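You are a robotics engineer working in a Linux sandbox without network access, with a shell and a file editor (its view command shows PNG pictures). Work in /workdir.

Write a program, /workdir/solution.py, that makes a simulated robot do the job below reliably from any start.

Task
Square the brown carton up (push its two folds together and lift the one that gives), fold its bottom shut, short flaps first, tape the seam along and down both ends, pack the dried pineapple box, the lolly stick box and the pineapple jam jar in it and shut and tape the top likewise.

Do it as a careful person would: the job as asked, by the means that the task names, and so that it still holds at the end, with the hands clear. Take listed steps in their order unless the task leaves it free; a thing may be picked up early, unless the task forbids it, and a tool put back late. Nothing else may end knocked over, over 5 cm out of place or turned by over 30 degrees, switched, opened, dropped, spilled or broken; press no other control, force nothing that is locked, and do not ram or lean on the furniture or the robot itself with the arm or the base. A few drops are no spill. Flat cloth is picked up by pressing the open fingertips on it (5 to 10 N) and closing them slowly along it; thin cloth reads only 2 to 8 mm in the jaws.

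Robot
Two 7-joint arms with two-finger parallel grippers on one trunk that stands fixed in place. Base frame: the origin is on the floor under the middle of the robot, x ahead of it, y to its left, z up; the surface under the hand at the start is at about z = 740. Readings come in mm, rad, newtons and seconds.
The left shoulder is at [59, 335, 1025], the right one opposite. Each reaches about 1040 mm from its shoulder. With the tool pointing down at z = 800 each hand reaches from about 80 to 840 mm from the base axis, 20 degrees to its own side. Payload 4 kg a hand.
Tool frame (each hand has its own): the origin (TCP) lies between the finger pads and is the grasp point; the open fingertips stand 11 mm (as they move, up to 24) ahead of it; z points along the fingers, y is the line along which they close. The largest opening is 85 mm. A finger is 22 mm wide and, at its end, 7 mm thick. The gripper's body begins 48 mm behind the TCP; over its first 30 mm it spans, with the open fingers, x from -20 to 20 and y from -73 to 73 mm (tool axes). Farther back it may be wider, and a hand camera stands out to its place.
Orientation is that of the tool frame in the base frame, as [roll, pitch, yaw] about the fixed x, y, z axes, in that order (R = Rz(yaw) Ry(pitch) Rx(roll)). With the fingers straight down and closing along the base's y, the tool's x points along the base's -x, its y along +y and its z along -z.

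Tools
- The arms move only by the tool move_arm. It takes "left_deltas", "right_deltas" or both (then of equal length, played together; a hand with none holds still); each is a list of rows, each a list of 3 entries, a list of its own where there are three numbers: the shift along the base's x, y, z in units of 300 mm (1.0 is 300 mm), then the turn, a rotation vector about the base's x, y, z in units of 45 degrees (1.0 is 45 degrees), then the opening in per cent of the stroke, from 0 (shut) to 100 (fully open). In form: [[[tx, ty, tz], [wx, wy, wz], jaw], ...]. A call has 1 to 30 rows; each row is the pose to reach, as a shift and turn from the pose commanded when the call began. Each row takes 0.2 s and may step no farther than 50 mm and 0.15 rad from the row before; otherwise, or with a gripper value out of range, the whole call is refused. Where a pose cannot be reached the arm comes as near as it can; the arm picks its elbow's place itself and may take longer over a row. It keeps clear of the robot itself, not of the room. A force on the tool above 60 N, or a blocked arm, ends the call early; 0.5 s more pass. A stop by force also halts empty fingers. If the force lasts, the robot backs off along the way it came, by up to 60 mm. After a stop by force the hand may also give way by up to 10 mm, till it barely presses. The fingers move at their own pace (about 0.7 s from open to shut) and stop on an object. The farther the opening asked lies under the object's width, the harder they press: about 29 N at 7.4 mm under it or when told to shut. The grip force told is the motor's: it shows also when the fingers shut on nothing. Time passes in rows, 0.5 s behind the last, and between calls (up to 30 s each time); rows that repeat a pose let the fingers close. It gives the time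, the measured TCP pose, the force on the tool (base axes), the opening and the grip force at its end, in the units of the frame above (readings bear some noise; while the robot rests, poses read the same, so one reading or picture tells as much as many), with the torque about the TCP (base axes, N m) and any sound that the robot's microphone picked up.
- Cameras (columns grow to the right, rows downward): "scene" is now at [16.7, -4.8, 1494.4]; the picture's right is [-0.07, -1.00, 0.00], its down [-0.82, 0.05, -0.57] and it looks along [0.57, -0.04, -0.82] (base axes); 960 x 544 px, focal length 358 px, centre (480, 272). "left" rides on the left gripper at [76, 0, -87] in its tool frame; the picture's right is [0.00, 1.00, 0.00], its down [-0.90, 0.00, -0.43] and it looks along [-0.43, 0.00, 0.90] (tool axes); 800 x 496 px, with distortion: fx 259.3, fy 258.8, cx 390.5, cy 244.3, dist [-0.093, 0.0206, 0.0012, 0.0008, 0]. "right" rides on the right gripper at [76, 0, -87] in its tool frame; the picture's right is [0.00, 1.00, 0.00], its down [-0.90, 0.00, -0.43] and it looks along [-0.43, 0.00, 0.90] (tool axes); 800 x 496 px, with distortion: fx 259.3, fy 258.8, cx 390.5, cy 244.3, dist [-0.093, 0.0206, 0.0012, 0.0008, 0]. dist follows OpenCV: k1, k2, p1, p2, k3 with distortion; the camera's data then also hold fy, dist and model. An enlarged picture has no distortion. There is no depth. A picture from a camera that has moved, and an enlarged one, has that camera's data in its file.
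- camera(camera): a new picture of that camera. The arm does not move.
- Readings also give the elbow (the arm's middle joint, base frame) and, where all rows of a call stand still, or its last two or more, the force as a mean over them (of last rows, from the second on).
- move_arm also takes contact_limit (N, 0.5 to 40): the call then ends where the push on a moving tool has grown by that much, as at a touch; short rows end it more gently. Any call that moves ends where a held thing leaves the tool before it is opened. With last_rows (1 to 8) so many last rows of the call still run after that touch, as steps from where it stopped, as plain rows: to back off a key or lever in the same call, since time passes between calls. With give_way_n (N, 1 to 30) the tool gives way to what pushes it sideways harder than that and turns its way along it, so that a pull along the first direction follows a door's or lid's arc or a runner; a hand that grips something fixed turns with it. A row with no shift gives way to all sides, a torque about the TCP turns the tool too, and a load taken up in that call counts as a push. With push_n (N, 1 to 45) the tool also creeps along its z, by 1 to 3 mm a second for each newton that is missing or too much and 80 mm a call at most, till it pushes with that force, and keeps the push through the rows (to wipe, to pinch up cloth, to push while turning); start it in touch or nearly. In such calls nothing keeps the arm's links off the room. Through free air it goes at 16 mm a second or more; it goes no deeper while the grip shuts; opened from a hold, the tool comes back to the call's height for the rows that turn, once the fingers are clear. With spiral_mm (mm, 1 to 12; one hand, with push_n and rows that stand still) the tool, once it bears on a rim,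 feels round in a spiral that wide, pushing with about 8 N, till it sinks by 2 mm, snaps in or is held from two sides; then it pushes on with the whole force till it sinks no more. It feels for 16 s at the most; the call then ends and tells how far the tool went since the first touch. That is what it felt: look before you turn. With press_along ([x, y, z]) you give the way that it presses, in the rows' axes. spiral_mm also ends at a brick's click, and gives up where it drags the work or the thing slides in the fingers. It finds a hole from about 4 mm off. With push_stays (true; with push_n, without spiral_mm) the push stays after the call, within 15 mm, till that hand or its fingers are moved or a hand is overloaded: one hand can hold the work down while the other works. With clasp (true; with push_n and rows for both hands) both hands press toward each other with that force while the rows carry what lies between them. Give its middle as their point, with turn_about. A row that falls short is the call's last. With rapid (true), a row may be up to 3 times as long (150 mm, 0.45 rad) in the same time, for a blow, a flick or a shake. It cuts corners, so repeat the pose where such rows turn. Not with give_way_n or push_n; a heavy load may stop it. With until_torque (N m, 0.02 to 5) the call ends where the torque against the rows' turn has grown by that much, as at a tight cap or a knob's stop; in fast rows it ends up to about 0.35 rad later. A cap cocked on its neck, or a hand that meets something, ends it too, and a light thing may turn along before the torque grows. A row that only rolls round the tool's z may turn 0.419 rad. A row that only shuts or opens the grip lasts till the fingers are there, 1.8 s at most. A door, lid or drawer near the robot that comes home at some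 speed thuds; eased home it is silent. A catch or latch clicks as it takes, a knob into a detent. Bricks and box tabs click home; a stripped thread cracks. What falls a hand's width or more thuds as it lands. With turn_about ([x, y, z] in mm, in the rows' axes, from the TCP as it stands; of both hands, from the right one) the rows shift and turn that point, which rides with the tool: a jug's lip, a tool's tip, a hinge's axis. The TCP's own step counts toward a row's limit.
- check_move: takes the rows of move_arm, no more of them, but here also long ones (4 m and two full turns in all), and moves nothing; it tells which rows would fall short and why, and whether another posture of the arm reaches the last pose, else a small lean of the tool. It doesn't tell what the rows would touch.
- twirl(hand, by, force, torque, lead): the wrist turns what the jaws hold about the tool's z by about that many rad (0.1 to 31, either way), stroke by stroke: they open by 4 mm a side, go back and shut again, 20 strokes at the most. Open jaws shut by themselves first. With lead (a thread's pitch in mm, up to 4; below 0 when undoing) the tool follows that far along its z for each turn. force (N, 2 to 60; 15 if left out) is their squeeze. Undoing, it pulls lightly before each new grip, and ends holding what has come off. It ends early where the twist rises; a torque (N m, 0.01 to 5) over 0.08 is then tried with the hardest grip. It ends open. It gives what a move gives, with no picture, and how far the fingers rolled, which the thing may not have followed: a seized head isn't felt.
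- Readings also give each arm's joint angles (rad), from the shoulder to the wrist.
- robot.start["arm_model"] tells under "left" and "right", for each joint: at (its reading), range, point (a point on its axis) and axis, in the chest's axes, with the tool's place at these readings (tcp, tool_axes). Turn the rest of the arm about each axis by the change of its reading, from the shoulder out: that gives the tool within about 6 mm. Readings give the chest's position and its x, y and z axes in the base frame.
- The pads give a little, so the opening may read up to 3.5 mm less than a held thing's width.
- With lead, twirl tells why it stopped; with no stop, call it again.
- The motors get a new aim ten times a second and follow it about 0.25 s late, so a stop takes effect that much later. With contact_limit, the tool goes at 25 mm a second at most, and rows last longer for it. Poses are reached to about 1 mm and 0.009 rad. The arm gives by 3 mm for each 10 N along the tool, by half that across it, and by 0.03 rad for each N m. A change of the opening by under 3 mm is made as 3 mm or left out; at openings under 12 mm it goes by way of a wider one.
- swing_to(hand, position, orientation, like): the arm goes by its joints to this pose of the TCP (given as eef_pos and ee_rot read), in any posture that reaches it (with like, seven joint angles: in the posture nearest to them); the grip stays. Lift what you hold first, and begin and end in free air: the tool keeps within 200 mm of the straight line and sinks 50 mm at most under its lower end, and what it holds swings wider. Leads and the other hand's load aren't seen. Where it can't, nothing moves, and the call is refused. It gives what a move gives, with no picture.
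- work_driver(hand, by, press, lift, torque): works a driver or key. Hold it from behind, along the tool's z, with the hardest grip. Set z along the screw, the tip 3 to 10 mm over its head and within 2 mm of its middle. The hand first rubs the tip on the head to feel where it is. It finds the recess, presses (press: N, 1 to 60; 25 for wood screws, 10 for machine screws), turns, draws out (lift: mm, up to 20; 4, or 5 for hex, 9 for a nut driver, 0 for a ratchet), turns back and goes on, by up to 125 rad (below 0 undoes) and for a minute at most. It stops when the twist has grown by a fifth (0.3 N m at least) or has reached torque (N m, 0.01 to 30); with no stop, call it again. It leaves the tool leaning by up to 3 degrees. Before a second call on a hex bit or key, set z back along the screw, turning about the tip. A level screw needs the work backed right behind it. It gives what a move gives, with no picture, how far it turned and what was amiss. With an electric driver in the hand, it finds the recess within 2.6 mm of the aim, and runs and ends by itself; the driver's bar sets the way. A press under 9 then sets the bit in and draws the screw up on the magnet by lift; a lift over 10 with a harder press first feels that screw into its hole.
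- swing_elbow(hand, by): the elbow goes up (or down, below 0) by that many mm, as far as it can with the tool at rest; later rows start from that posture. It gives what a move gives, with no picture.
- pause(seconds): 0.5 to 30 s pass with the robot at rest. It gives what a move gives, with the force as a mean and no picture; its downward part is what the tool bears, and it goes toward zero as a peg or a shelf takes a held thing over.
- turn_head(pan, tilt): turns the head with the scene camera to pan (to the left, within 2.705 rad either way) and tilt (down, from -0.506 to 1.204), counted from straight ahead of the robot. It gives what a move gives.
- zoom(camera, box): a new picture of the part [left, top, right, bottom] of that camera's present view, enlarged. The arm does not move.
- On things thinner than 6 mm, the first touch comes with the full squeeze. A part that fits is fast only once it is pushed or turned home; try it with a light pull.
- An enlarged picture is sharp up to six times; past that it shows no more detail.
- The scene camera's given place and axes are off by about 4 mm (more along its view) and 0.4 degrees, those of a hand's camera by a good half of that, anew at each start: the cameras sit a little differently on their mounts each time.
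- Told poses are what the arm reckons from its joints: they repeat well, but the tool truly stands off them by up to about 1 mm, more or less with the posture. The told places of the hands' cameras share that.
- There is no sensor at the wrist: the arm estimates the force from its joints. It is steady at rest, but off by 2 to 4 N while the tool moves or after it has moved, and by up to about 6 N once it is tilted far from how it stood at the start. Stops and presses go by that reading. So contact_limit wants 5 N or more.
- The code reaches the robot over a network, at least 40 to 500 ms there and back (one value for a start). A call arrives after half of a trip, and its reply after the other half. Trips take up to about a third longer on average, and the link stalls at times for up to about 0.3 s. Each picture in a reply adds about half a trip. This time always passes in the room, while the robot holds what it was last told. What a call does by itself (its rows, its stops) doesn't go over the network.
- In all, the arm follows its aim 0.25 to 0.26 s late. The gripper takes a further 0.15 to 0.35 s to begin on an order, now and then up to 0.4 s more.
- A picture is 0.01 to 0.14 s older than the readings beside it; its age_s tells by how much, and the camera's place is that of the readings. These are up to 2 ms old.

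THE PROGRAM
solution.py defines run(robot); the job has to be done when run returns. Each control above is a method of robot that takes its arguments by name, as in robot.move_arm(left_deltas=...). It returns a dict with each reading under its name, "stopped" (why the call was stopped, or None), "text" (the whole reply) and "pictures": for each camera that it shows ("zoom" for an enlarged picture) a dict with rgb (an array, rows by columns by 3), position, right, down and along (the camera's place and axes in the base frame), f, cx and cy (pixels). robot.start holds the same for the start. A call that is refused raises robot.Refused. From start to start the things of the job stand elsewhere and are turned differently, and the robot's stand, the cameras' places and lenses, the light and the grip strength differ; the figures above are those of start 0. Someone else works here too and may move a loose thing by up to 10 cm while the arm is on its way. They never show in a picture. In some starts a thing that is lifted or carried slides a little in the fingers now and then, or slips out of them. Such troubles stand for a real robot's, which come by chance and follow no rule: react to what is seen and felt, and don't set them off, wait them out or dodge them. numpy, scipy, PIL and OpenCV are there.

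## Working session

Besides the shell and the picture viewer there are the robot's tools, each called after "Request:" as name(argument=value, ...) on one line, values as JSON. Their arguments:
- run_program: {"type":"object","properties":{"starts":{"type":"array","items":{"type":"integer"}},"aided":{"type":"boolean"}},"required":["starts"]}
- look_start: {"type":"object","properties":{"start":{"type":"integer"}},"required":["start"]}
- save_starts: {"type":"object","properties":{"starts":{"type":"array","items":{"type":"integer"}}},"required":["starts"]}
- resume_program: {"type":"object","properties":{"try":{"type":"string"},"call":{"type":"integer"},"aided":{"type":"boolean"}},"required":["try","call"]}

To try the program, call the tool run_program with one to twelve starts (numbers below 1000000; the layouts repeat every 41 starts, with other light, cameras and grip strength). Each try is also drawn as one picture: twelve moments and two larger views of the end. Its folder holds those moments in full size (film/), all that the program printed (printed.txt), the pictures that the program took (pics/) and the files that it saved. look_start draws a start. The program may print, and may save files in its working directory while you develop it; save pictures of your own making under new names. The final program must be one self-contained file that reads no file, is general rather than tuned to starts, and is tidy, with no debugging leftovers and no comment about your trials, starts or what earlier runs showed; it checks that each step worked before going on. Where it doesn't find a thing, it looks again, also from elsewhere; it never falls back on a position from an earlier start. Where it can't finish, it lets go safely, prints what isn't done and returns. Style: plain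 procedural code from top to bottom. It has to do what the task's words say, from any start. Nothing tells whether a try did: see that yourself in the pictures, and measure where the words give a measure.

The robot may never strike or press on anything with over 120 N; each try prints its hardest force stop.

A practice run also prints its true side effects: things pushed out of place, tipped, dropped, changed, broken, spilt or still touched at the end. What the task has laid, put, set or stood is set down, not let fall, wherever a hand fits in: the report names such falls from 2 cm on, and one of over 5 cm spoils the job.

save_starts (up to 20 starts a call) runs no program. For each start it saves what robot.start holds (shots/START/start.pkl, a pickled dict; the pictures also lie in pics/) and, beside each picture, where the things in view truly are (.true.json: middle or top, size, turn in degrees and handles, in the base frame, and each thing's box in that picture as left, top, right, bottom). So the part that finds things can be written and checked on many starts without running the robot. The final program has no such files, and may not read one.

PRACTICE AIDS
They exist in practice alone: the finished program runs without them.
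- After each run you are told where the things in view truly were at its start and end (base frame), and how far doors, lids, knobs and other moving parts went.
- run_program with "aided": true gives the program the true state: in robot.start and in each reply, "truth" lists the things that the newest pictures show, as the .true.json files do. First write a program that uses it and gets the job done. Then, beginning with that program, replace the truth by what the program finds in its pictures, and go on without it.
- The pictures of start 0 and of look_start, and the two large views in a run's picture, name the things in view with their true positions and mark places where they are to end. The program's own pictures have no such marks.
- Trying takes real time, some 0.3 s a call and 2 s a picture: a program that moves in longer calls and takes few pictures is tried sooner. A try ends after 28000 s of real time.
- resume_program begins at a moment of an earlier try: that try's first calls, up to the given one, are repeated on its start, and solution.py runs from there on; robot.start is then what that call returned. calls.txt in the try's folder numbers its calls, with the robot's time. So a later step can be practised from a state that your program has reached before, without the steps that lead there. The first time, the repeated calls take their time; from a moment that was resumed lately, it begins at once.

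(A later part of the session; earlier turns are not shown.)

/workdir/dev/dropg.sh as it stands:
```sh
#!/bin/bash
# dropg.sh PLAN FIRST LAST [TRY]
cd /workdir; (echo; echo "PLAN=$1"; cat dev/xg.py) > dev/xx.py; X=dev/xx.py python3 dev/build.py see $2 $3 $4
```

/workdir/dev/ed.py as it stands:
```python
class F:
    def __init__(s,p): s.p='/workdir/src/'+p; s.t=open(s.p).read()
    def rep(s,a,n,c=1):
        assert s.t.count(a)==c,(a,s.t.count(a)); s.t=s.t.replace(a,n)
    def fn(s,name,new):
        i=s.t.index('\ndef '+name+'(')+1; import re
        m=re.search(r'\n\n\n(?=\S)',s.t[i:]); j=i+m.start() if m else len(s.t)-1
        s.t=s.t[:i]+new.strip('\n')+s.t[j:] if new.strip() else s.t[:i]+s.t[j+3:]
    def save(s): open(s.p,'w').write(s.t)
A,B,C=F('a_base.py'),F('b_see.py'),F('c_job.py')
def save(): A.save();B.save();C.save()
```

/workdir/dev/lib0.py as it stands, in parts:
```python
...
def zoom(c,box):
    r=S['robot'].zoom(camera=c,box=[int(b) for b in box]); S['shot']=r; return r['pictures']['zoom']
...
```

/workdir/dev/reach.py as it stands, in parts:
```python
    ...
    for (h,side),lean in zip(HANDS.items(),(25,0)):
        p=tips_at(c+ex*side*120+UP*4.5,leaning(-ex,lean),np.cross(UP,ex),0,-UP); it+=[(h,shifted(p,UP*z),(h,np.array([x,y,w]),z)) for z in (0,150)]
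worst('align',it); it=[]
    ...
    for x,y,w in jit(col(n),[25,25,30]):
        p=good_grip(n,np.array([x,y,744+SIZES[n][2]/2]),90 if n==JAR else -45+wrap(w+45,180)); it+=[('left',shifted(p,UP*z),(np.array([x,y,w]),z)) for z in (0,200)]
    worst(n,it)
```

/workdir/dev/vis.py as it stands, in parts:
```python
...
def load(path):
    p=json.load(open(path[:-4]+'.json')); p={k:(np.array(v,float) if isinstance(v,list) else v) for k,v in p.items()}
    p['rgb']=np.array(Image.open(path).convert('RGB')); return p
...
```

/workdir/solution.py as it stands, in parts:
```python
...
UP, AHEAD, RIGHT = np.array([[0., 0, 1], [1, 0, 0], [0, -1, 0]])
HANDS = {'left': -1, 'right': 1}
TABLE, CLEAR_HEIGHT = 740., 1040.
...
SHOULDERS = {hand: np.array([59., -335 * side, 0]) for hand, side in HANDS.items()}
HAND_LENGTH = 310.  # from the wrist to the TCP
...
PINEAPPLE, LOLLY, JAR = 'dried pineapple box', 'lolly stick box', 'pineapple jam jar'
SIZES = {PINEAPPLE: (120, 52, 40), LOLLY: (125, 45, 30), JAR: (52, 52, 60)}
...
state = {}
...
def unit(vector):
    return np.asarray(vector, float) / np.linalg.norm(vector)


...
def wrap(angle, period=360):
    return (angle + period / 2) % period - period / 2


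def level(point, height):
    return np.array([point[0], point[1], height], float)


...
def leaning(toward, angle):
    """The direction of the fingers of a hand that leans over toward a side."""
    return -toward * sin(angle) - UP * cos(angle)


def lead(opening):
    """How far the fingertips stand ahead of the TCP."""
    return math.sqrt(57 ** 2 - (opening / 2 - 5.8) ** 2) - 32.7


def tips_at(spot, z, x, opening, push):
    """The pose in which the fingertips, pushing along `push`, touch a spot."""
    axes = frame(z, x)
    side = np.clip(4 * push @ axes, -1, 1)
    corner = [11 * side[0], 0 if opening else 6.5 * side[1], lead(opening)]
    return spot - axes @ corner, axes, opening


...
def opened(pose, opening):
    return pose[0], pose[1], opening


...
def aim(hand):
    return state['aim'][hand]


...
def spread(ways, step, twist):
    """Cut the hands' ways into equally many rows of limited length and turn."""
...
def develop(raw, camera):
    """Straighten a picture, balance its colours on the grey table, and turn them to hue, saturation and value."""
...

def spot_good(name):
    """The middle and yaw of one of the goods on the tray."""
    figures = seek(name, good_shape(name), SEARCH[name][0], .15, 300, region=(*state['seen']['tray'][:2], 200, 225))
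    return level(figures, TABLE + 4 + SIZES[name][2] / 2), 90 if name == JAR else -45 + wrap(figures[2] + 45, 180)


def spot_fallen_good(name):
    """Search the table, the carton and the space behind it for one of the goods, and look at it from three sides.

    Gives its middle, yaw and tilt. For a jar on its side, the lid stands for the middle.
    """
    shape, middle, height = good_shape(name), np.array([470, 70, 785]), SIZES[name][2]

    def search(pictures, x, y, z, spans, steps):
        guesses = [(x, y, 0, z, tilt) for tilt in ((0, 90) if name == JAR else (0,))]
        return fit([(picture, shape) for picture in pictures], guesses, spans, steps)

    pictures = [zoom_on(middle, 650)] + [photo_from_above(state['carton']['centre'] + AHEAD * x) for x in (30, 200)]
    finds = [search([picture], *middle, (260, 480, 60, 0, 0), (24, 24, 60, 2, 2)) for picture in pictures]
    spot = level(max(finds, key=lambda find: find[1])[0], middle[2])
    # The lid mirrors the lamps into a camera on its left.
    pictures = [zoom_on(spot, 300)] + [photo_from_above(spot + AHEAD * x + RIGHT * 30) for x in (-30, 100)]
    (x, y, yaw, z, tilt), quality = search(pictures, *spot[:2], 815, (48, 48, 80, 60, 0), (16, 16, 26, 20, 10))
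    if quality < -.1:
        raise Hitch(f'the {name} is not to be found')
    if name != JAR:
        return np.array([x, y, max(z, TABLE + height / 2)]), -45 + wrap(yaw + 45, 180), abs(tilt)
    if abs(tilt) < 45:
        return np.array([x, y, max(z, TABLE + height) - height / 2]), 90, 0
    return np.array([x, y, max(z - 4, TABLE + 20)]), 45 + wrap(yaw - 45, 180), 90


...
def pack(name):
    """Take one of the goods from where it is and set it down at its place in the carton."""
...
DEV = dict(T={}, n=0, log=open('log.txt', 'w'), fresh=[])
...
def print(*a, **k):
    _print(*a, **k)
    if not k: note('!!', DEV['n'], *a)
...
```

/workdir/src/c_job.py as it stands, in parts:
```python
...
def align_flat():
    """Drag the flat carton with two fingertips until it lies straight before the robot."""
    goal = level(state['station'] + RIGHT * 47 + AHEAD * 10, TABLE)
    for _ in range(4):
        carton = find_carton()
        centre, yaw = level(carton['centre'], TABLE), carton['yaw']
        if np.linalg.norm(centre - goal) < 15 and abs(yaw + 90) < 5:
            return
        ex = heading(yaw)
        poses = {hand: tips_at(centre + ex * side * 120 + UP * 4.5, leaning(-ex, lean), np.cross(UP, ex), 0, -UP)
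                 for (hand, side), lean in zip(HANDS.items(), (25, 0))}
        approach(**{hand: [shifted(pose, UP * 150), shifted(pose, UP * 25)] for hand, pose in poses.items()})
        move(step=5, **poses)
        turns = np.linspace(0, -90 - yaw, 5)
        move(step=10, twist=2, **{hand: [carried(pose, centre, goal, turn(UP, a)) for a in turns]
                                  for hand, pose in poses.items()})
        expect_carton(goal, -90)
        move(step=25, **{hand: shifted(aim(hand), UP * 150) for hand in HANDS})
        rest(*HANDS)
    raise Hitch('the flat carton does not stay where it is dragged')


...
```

```bash
cd /workdir && cat > /tmp/e4.py <<'E'
exec(open('/workdir/dev/ed.py').read())
A.rep('''def lead(opening):''','''def reaching(hand, spot):
    """The direction of the fingers at a spot on the table: as near to straight down as the arm's reach allows."""
    way = level(SHOULDERS[hand] - spot, 0)
    distance = np.linalg.norm(way)
    return leaning(unit(way), math.degrees((distance - np.clip(distance, 270, 600)) / HAND_LENGTH))


def lead(opening):''')
C.rep("""        poses = {hand: tips_at(centre + ex * side * 120 + UP * 4.5, leaning(-ex, lean), np.cross(UP, ex), 0, -UP)
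                 for (hand, side), lean in zip(HANDS.items(), (25, 0))}
""","""        spots = {hand: centre + ex * side * 120 + UP * 4.5 for hand, side in HANDS.items()}
        poses = {hand: tips_at(spot, reaching(hand, spot), np.cross(UP, ex), 0, -UP) for hand, spot in spots.items()}
""")
B.rep('''def spot_good(name):''','''def grip_yaw(name, x, yaw=0):
    """The yaw of the left hand on one of the goods; on the round jar, one that suits the arm's reach."""
    return 90 + (x - 500) / 7 if name == JAR else -45 + wrap(yaw + 45, 180)


def spot_good(name):''')
B.rep("SIZES[name][2] / 2), 90 if name == JAR else -45 + wrap(figures[2] + 45, 180)","SIZES[name][2] / 2), grip_yaw(name, figures[0], *figures[2:])")
B.rep("max(z, TABLE + height / 2)]), -45 + wrap(yaw + 45, 180), abs(tilt)","max(z, TABLE + height / 2)]), grip_yaw(name, x, yaw), abs(tilt)")
B.rep("- height / 2]), 90, 0","- height / 2]), grip_yaw(name, x), 0")
B.rep("45 + wrap(yaw - 45, 180), 90","grip_yaw(name, x) + wrap(yaw - grip_yaw(name, x), 180), 90")
save()
s=open('/workdir/dev/reach.py').read()
s=s.replace("leaning(-ex,lean),np","reaching(h,c+ex*side*120),np").replace("90 if n==JAR else -45+wrap(w+45,180)","grip_yaw(n,x,w)")
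open('/workdir/dev/reach.py','w').write(s)
E
python3 /tmp/e4.py; python3 dev/reach.py | tail -5; cat > dev/dry.py <<'E'
"dry run of the packing code paths with stubbed motion and vision, to catch python errors"
import pickle,glob
src=open('/workdir/solution.py').read(); import os; os.makedirs('/tmp/mock',exist_ok=True); os.chdir('/tmp/mock'); exec(src)
import sys; sys.path.insert(0,'/workdir/dev'); from vis import load
st=pickle.load(open('/workdir/runs/063_start124/state12.pkl','rb')); DEV['T']=st.pop('T'); state.update(st); state.update(homes={},attempt=1,doubts=0)
Z=load(sorted(glob.glob('/workdir/runs/063_start124/pics/*zoom.png'))[-1]); P=develop(Z,'scene')
zoom_on=lambda *a:P; photo=lambda *a:P; rest=lambda *a:None; check_unmoved=lambda:None
def _m(left=None,right=None,**k):
    for h,w in (('left',left),('right',right)):
        if w is not None: state['aim'][h]=spread({h:w if isinstance(w,list) else [w]},40,7)[h][-1]
move=_m; approach=lambda step=0,holding=0,**p:_m(**p); state['reply']['left_grip_force']=9
def grip(h,o): _m(**{h:opened(aim(h),o)}); return o+4
straight_carton=lambda:(state['carton']['centre'],RIGHT,AHEAD); find_carton=lambda:state['carton']
for n in SIZES:
    try: print(n,spot_fallen_good(n))
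    except Hitch as e: print(e)
for n in SIZES:
    for r in ((np.array([430,-170,770.]),-80,0),(np.array([430,-50,770.]),-90,0),(np.array([500,100,770.]),20,90),(np.array([320,-200,770.]),-90,0)):
        spot_fallen_good=lambda n:r; state['doubts']=0; pack(n)
print('ok')
E
dev/dropg.sh "{'dri':[[(2,.55),(3,.1),(3,.4)],[(2,.62),(3,.0),(3,.6)]],'lol':[[(2,.5),(3,.2),(3,.1)],[(2,.62),(2,.95),(3,.3)]],'pin':[[(1,.4),(2,.3),(2,.5),(3,.6)],[(1,1),(2,.45),(3,.7),(2,.8)]]}" 0 12; python3 dev/dry.py 2>&1 | tail -12
```

```text
align | worst m 0.09 d272 r267 ('right', array([ 356., -234., -128.]), 0) 0.09 d272 r267 ('right', array([ 350., -231., -117.]), 0) 0.09 d272 r267 ('right', array([ 359., -246., -122.]), 0) | least r 267 bad 0.000
gun | worst m 0.06 d262 r252 [ 406. -393.   -2.] 0.06 d263 r253 [ 405. -368.    9.] 0.09 d272 r263 [ 398. -399.   14.] | least r 252 bad 0.000
dried pineapple box | worst m 0.13 d283 r276 (array([353., 283.,   7.]), 0) 0.16 d292 r285 (array([356., 251.,  -9.]), 0) 0.18 d300 r294 (array([348., 224., 110.]), 0) | least r 276 bad 0.000
lolly stick box | worst m 0.09 d272 r267 (array([ 332.,  248., -164.]), 0) 0.13 d283 r278 (array([ 336.,  240., -148.]), 0) 0.15 d291 r286 (array([ 350.,  240., -166.]), 0) | least r 267 bad 0.000
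pineapple jam jar | worst m 0.10 d276 r270 (array([263., 192., 104.]), 0) 0.11 d277 r271 (array([262., 185., 122.]), 0) 0.11 d278 r272 (array([264., 187., 103.]), 0) | least r 270 bad 0.000
the dried pineapple box is not to be found
the lolly stick box is not to be found
the pineapple jam jar is not to be found
The lolly stick box stays as it has slipped into the carton.
ok
```

Request:
run_program(starts=[175,177,157,138], aided=true)

```text
start 175: the program ran to its end; ended at 1424 s after 591 calls; force stops 0; side effects: order jam was dropped, not set down; picture: runs/065_start175/film.png
truly, at the start (base frame, mm): brown carton middle [510.0, -239.0, 742.0], turned -127.0 degrees; dried pineapple box middle [528.0, 177.0, 764.0], turned -160.0 degrees; brown carton inside top [477.0, -214.0, 823.0], turned -127.0 degrees; lolly stick box middle [499.0, 258.0, 759.0], turned -160.0 degrees; pineapple jam jar middle [555.0, 102.0, 774.0], turned -160.0 degrees; brown carton back wall middle [415.0, -368.0, 751.0], turned to 178.0 degrees (shut 90.0, open 0.0); brown carton back bottom flap middle [344.0, -314.0, 751.0], turned to 0.0 degrees (shut 90.0, open 0.0); brown carton left wall middle [528.0, -215.0, 748.0], turned to 2.0 degrees (shut 90.0, open 0.0); brown carton back top flap middle [486.0, -421.0, 751.0], turned to 0.0 degrees (shut 90.0, open 0.0); brown carton front bottom flap middle [439.0, -186.0, 742.0], turned to 0.0 degrees (shut 90.0, open 0.0); brown carton left bottom flap middle [460.0, -164.0, 748.0], turned to 0.0 degrees (shut 90.0, open 0.0); brown carton front top flap middle [582.0, -293.0, 742.0], turned to 0.0 degrees (shut 90.0, open 0.0); brown carton left top flap middle [597.0, -266.0, 748.0], turned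 to 0.0 degrees (shut 90.0, open 0.0); teal goods tray middle [526.0, 182.0, 745.0], turned -160.0 degrees; carton leaflet middle [812.0, -262.0, 873.0], turned -89.0 degrees; red tape gun middle [447.0, -639.0, 769.0], turned 8.0 degrees
truly, at the end (base frame, mm): brown carton middle [333.0, -218.0, 790.0], turned 86.0 degrees; dried pineapple box middle [420.0, -185.0, 767.0], turned -114.0 degrees; brown carton inside top [415.0, -224.0, 748.0], turned 86.0 degrees; lolly stick box middle [363.0, -182.0, 770.0], turned 82.0 degrees; pineapple jam jar middle [451.0, -278.0, 773.0], turned -39.0 degrees; brown carton left top flap middle [408.0, -332.0, 875.0], turned to 1.3 degrees (shut 90.0, open 0.0); brown carton back top flap middle [498.0, -225.0, 879.0], turned to -1.0 degrees (shut 90.0, open 0.0); brown carton left wall middle [407.0, -333.0, 790.0], turned to 88.2 degrees (shut 90.0, open 0.0); brown carton front top flap middle [334.0, -218.0, 879.0], turned to 0.7 degrees (shut 90.0, open 0.0); red tape gun middle [439.0, -634.0, 769.0], turned 0.0 degrees; brown carton back wall middle [497.0, -225.0, 790.0], turned to 91.8 degrees (shut 90.0, open 0.0); brown carton left bottom flap middle [409.0, -292.0, 746.0], turned to 89.7 degrees (shut 90.0, open 0.0); brown carton right top flap middle [423.0, -110.0, 875.0], turned to 0.3 degrees (shut 90.0, open 0.0); brown carton back bottom flap middle [456.0, -222.0, 742.0], turned to 89.9 degrees (shut 90.0, open 0.0); brown carton front bottom flap middle [374.0, -221.0, 742.0], turned to 89.9 degrees (shut 90.0, open 0.0)
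truly, parts that move: brown carton back wall turns from 90 (shut) to 0 (open) degrees: 178 at the start, 50.1 to 178 on the way, 91.8 at the end; brown carton back bottom flap turns from 90 (shut) to 0 (open) degrees: 0 at the start, 0 to 90.3 on the way, 89.9 at the end; brown carton left wall turns from 90 (shut) to 0 (open) degrees: 2 at the start, 2 to 129.9 on the way, 88.2 at the end; brown carton back top flap turns from 90 (shut) to 0 (open) degrees: 0 at the start, -1.2 to 2.6 on the way, -1 at the end; brown carton front bottom flap turns from 90 (shut) to 0 (open) degrees: 0 at the start, 0 to 90.4 on the way, 89.9 at the end; brown carton left bottom flap turns from 90 (shut) to 0 (open) degrees: 0 at the start, 0 to 94.5 on the way, 89.7 at the end; brown carton front top flap turns from 90 (shut) to 0 (open) degrees: 0 at the start, -1.1 to 1.9 on the way, 0.7 at the end; brown carton left top flap turns from 90 (shut) to 0 (open) degrees: 0 at the start, -1.4 to 1.7 on the way, 1.3 at the end
While trying to pack the dried pineapple box: dropped on purpose
While trying to pack the dried pineapple box: dropped on purpose
While trying to pack the dried pineapple box: dropped on purpose
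While trying to pack the lolly stick box: dropped on purpose
While trying to pack the lolly stick box: stopped in row 6 (left hand): the held thing left the tool
While trying to pack the lolly stick box: the carton does not stay at its station
While trying to pack the lolly stick box: dropped on purpose
While trying to pack the lolly stick box: dropped on purpose
While trying to pack the pineapple jam jar: dropped on purpose
While trying to pack the pineapple jam jar: dropped on purpose
While trying to pack the pineapple jam jar: dropped on purpose
The pineapple jam jar stays as it has slipped into the carton.
== end 591 1424.4 C[ 415.  -221.5  790. ] y86 t90 p88 bb90 fb90 lb90 rb90

start 177: the program ran to its end; ended at 1380 s after 643 calls; force stops 0; side effects: order jam was dropped, not set down; picture: runs/065_start177/film.png
truly, at the start (base frame, mm): brown carton middle [400.0, -220.0, 742.0], turned -90.0 degrees; dried pineapple box middle [412.0, 41.0, 764.0], turned -109.0 degrees; brown carton inside top [358.0, -220.0, 823.0], turned -90.0 degrees; lolly stick box middle [331.0, 69.0, 759.0], turned -109.0 degrees; pineapple jam jar middle [488.0, 16.0, 774.0], turned -109.0 degrees; brown carton back top flap middle [489.0, -380.0, 751.0], turned to 0.0 degrees (shut 90.0, open 0.0); brown carton back wall middle [400.0, -380.0, 751.0], turned to 178.0 degrees (shut 90.0, open 0.0); brown carton back bottom flap middle [312.0, -380.0, 751.0], turned to 0.0 degrees (shut 90.0, open 0.0); brown carton front top flap middle [489.0, -220.0, 742.0], turned to 0.0 degrees (shut 90.0, open 0.0); red tape gun middle [410.0, -640.0, 769.0], turned 10.0 degrees; brown carton left top flap middle [485.0, -190.0, 748.0], turned to 0.0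 degrees (shut 90.0, open 0.0); carton leaflet middle [760.0, -300.0, 873.0], turned -90.0 degrees; brown carton left wall middle [400.0, -190.0, 748.0], turned to 2.0 degrees (shut 90.0, open 0.0); teal goods tray middle [407.0, 43.0, 745.0], turned -109.0 degrees; brown carton front bottom flap middle [312.0, -220.0, 742.0], turned to 0.0 degrees (shut 90.0, open 0.0); brown carton left bottom flap middle [316.0, -190.0, 748.0], turned to 0.0 degrees (shut 90.0, open 0.0)
truly, at the end (base frame, mm): brown carton middle [347.0, -259.0, 790.0], turned 87.0 degrees; dried pineapple box middle [433.0, -229.0, 767.0], turned 93.0 degrees; brown carton inside top [429.0, -263.0, 748.0], turned 87.0 degrees; lolly stick box middle [430.0, -221.0, 802.0], turned -90.0 degrees; pineapple jam jar middle [485.0, -203.0, 777.0], turned -8.0 degrees; brown carton left top flap middle [423.0, -372.0, 875.0], turned to 1.3 degrees (shut 90.0, open 0.0); brown carton back top flap middle [512.0, -263.0, 879.0], turned to -1.5 degrees (shut 90.0, open 0.0); brown carton front top flap middle [348.0, -259.0, 879.0], turned to 0.6 degrees (shut 90.0, open 0.0); brown carton left wall middle [423.0, -373.0, 790.0], turned to 88.2 degrees (shut 90.0, open 0.0); brown carton back wall middle [511.0, -263.0, 790.0], turned to 91.8 degrees (shut 90.0, open 0.0); brown carton right top flap middle [435.0, -150.0, 875.0], turned to 1.3 degrees (shut 90.0, open 0.0); brown carton left bottom flap middle [424.0, -332.0, 745.0], turned to 89.7 degrees (shut 90.0, open 0.0); red tape gun middle [433.0, -656.0, 769.0], turned 0.0 degrees; brown carton back bottom flap middle [470.0, -261.0, 742.0], turned to 90.0 degrees (shut 90.0, open 0.0); brown carton front bottom flap middle [388.0, -261.0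, 742.0], turned to 90.0 degrees (shut 90.0, open 0.0); brown carton right wall middle [435.0, -149.0, 790.0], turned to 88.2 degrees (shut 90.0, open 0.0)
truly, parts that move: brown carton back top flap turns from 90 (shut) to 0 (open) degrees: 0 at the start, -1.5 to 2.5 on the way, -1.5 at the end; brown carton back wall turns from 90 (shut) to 0 (open) degrees: 178 at the start, 50.2 to 178 on the way, 91.8 at the end; brown carton back bottom flap turns from 90 (shut) to 0 (open) degrees: 0 at the start, 0 to 90.3 on the way, 90 at the end; brown carton front top flap turns from 90 (shut) to 0 (open) degrees: 0 at the start, -1 to 1.5 on the way, 0.6 at the end; brown carton left top flap turns from 90 (shut) to 0 (open) degrees: 0 at the start, -1.2 to 1.6 on the way, 1.3 at the end; brown carton left wall turns from 90 (shut) to 0 (open) degrees: 2 at the start, 2 to 129.8 on the way, 88.2 at the end; brown carton front bottom flap turns from 90 (shut) to 0 (open) degrees: 0 at the start, 0 to 90.4 on the way, 90 at the end; brown carton left bottom flap turns from 90 (shut) to 0 (open) degrees: 0 at the start, 0 to 94.6 on the way, 89.7 at the end
While trying to pack the dried pineapple box: dropped on purpose
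While trying to pack the dried pineapple box: the carton does not stay at its station
While trying to pack the dried pineapple box: dropped on purpose
While trying to pack the dried pineapple box: the carton does not stay at its station
While trying to pack the dried pineapple box: dropped on purpose
While trying to pack the dried pineapple box: the carton does not stay at its station
While trying to pack the lolly stick box: dropped on purpose
While trying to pack the lolly stick box: dropped on purpose
While trying to pack the lolly stick box: dropped on purpose
While trying to pack the pineapple jam jar: dropped on purpose
While trying to pack the pineapple jam jar: dropped on purpose
While trying to pack the pineapple jam jar: dropped on purpose
The pineapple jam jar stays as it has slipped into the carton.
== end 643 1380.3 C[ 429. -261.  790.] y87 t90 p88 bb90 fb90 lb90 rb90

start 157: the program ran to its end; ended at 1602 s after 710 calls; force stops 0; side effects: none; picture: runs/065_start157/film.png
truly, at the start (base frame, mm): brown carton middle [469.0, -222.0, 742.0], turned -97.0 degrees; dried pineapple box middle [499.0, 65.0, 764.0], turned -152.0 degrees; brown carton inside top [427.0, -216.0, 823.0], turned -97.0 degrees; lolly stick box middle [460.0, 140.0, 759.0], turned -152.0 degrees; pineapple jam jar middle [536.0, -6.0, 774.0], turned -152.0 degrees; brown carton back top flap middle [536.0, -392.0, 751.0], turned to 0.0 degrees (shut 90.0, open 0.0); brown carton back wall middle [448.0, -380.0, 751.0], turned to 178.0 degrees (shut 90.0, open 0.0); brown carton back bottom flap middle [360.0, -369.0, 751.0], turned to 0.0 degrees (shut 90.0, open 0.0); red tape gun middle [493.0, -583.0, 769.0], turned 18.0 degrees; brown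 carton front top flap middle [557.0, -233.0, 742.0], turned to 0.0 degrees (shut 90.0, open 0.0); brown carton left top flap middle [557.0, -203.0, 748.0], turned to 0.0 degrees (shut 90.0, open 0.0); brown carton left wall middle [473.0, -192.0, 748.0], turned to 2.0 degrees (shut 90.0, open 0.0); teal goods tray middle [497.0, 69.0, 745.0], turned -152.0 degrees; brown carton front bottom flap middle [381.0, -210.0, 742.0], turned to 0.0 degrees (shut 90.0, open 0.0); brown carton left bottom flap middle [389.0, -181.0, 748.0], turned to 0.0 degrees (shut 90.0, open 0.0); carton leaflet middle [815.0, -276.0, 873.0], turned -96.0 degrees
truly, at the end (base frame, mm): brown carton middle [346.0, -261.0, 790.0], turned 88.0 degrees; dried pineapple box middle [431.0, -224.0, 773.0], turned 76.0 degrees; brown carton inside top [428.0, -263.0, 748.0], turned 88.0 degrees; lolly stick box middle [430.0, -262.0, 812.0], turned 45.0 degrees; pineapple jam jar middle [471.0, -334.0, 773.0], turned 87.0 degrees; brown carton left top flap middle [425.0, -373.0, 875.0], turned to -0.2 degrees (shut 90.0, open 0.0); brown carton back top flap middle [510.0, -261.0, 879.0], turned to 0.3 degrees (shut 90.0, open 0.0); brown carton front top flap middle [347.0, -261.0, 879.0], turned to 0.8 degrees (shut 90.0, open 0.0); brown carton left wall middle [425.0, -373.0, 790.0], turned to 88.5 degrees (shut 90.0, open 0.0); brown carton back wall middle [510.0, -261.0, 790.0], turned to 91.5 degrees (shut 90.0, open 0.0); brown carton right top flap middle [431.0, -150.0, 875.0], turned to 0.8 degrees (shut 90.0, open 0.0); brown carton left bottom flap middle [425.0, -332.0, 745.0], turned to 89.7 degrees (shut 90.0, open 0.0); red tape gun middle [436.0, -654.0, 769.0], turned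 0.0 degrees; brown carton back bottom flap middle [469.0, -260.0, 742.0], turned to 90.0 degrees (shut 90.0, open 0.0); brown carton front bottom flap middle [387.0, -262.0, 742.0], turned to 90.0 degrees (shut 90.0, open 0.0); brown carton right wall middle [431.0, -149.0, 790.0], turned to 88.5 degrees (shut 90.0, open 0.0)
truly, parts that move: brown carton back top flap turns from 90 (shut) to 0 (open) degrees: 0 at the start, -0.5 to 2.7 on the way, 0.3 at the end; brown carton back wall turns from 90 (shut) to 0 (open) degrees: 178 at the start, 48.7 to 178 on the way, 91.5 at the end; brown carton back bottom flap turns from 90 (shut) to 0 (open) degrees: 0 at the start, 0 to 90.3 on the way, 90 at the end; brown carton front top flap turns from 90 (shut) to 0 (open) degrees: 0 at the start, -1.3 to 1.7 on the way, 0.8 at the end; brown carton left top flap turns from 90 (shut) to 0 (open) degrees: 0 at the start, -1.4 to 1.5 on the way, -0.2 at the end; brown carton left wall turns from 90 (shut) to 0 (open) degrees: 2 at the start, 2 to 131.3 on the way, 88.5 at the end; brown carton front bottom flap turns from 90 (shut) to 0 (open) degrees: 0 at the start, 0 to 90.4 on the way, 90 at the end; brown carton left bottom flap turns from 90 (shut) to 0 (open) degrees: 0 at the start, 0 to 94.8 on the way, 89.7 at the end
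While trying to pack the dried pineapple box: dropped on purpose
While trying to pack the dried pineapple box: dropped on purpose
While trying to pack the dried pineapple box: out of reach
While trying to pack the dried pineapple box: out of reach
While trying to pack the dried pineapple box: dropped on purpose
While trying to pack the lolly stick box: dropped on purpose
While trying to pack the lolly stick box: the carton does not stay at its station
While trying to pack the lolly stick box: dropped on purpose
While trying to pack the lolly stick box: dropped on purpose
The lolly stick box stays as it has slipped into the carton.
While trying to pack the pineapple jam jar: dropped on purpose
While trying to pack the pineapple jam jar: dropped on purpose
While trying to pack the pineapple jam jar: the fingers met something on their way down to the pineapple jam jar
While trying to pack the pineapple jam jar: the carton does not stay at its station
While trying to pack the pineapple jam jar: dropped on purpose
While trying to pack the pineapple jam jar: dropped on purpose
The pineapple jam jar stays as it has slipped into the carton.
== end 710 1601.7 C[ 428. -261.  790.] y88 t90 p88 bb90 fb90 lb90 rb90

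start 138: the program ran to its end; ended at 1613 s after 672 calls; force stops 0; side effects: none; picture: runs/065_start138/film.png
truly, at the start (base frame, mm): brown carton middle [485.0, -117.0, 742.0], turned -90.0 degrees; dried pineapple box middle [494.0, 172.0, 764.0], turned -99.0 degrees; brown carton inside top [443.0, -117.0, 823.0], turned -90.0 degrees; lolly stick box middle [410.0, 186.0, 759.0], turned -99.0 degrees; pineapple jam jar middle [573.0, 160.0, 774.0], turned -99.0 degrees; brown carton back wall middle [484.0, -277.0, 751.0], turned to 178.0 degrees (shut 90.0, open 0.0); brown carton back bottom flap middle [396.0, -277.0, 751.0], turned to 0.0 degrees (shut 90.0, open 0.0); brown carton back top flap middle [573.0, -277.0, 751.0], turned to 0.0 degrees (shut 90.0, open 0.0); teal goods tray middle [489.0, 173.0, 745.0], turned -99.0 degrees; brown carton left wall middle [485.0, -87.0, 748.0], turned to 2.0 degrees (shut 90.0, open 0.0); brown carton front bottom flap middle [396.0, -117.0, 742.0], turned to 0.0 degrees (shut 90.0, open 0.0); brown carton front top flap middle [573.0, -117.0, 742.0], turned to 0.0 degrees (shut 90.0, open 0.0); brown carton left bottom flap middle [400.0, -87.0, 748.0], turned to 0.0 degrees (shut 90.0, open 0.0); brown carton left top flap middle [570.0, -87.0, 748.0], turned to 0.0 degrees (shut 90.0, open 0.0); red tape gun middle [519.0, -517.0, 769.0], turned -1.0 degrees
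truly, at the end (base frame, mm): brown carton middle [344.0, -206.0, 790.0], turned 89.0 degrees; dried pineapple box middle [428.0, -161.0, 767.0], turned 89.0 degrees; brown carton inside top [426.0, -209.0, 748.0], turned 89.0 degrees; lolly stick box middle [429.0, -161.0, 802.0], turned -90.0 degrees; pineapple jam jar middle [427.0, -264.0, 773.0], turned 60.0 degrees; brown carton left top flap middle [423.0, -317.0, 875.0], turned to 1.3 degrees (shut 90.0, open 0.0); brown carton back top flap middle [508.0, -206.0, 879.0], turned to -0.1 degrees (shut 90.0, open 0.0); brown carton left wall middle [423.0, -318.0, 790.0], turned to 88.2 degrees (shut 90.0, open 0.0); brown carton front top flap middle [345.0, -206.0, 879.0], turned to 1.0 degrees (shut 90.0, open 0.0); red tape gun middle [435.0, -599.0, 769.0], turned 0.0 degrees; brown carton left bottom flap middle [423.0, -277.0, 745.0], turned to 89.7 degrees (shut 90.0, open 0.0); brown carton back wall middle [508.0, -206.0, 790.0], turned to 91.8 degrees (shut 90.0, open 0.0); brown carton right top flap middle [429.0, -95.0, 875.0], turned to 0.7 degrees (shut 90.0, open 0.0); brown carton back bottom flap middle [467.0, -205.0, 742.0], turned to 90.0 degrees (shut 90.0, open 0.0); brown carton front bottom flap middle [385.0, -207.0, 742.0], turned to 90.0 degrees (shut 90.0, open 0.0)
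truly, parts that move: brown carton back wall turns from 90 (shut) to 0 (open) degrees: 178 at the start, 49.8 to 178 on the way, 91.8 at the end; brown carton back bottom flap turns from 90 (shut) to 0 (open) degrees: 0 at the start, 0 to 90.3 on the way, 90 at the end; brown carton back top flap turns from 90 (shut) to 0 (open) degrees: 0 at the start, -1.9 to 2.1 on the way, -0.1 at the end; brown carton left wall turns from 90 (shut) to 0 (open) degrees: 2 at the start, 2 to 130.2 on the way, 88.2 at the end; brown carton front bottom flap turns from 90 (shut) to 0 (open) degrees: 0 at the start, 0 to 90.4 on the way, 90 at the end; brown carton front top flap turns from 90 (shut) to 0 (open) degrees: 0 at the start, -0.9 to 2.5 on the way, 1 at the end; brown carton left bottom flap turns from 90 (shut) to 0 (open) degrees: 0 at the start, 0 to 94 on the way, 89.7 at the end; brown carton left top flap turns from 90 (shut) to 0 (open) degrees: 0 at the start, -1.5 to 1.9 on the way, 1.3 at the end
While trying to pack the dried pineapple box: dropped on purpose
While trying to pack the dried pineapple box: the fingers met something on their way down to the dried pineapple box
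While trying to pack the dried pineapple box: dropped on purpose
While trying to pack the dried pineapple box: dropped on purpose
While trying to pack the lolly stick box: dropped on purpose
While trying to pack the lolly stick box: the carton does not stay at its station
While trying to pack the lolly stick box: dropped on purpose
While trying to pack the lolly stick box: dropped on purpose
While trying to pack the pineapple jam jar: dropped on purpose
While trying to pack the pineapple jam jar: stopped in row 5 (left hand): the held thing left the tool
While trying to pack the pineapple jam jar: dropped on purpose
While trying to pack the pineapple jam jar: dropped on purpose
While trying to pack the pineapple jam jar: dropped on purpose
The pineapple jam jar stays as it has slipped into the carton.
== end 672 1612.4 C[ 426. -206.  790.] y89 t90 p88 bb90 fb90 lb90 rb90
```

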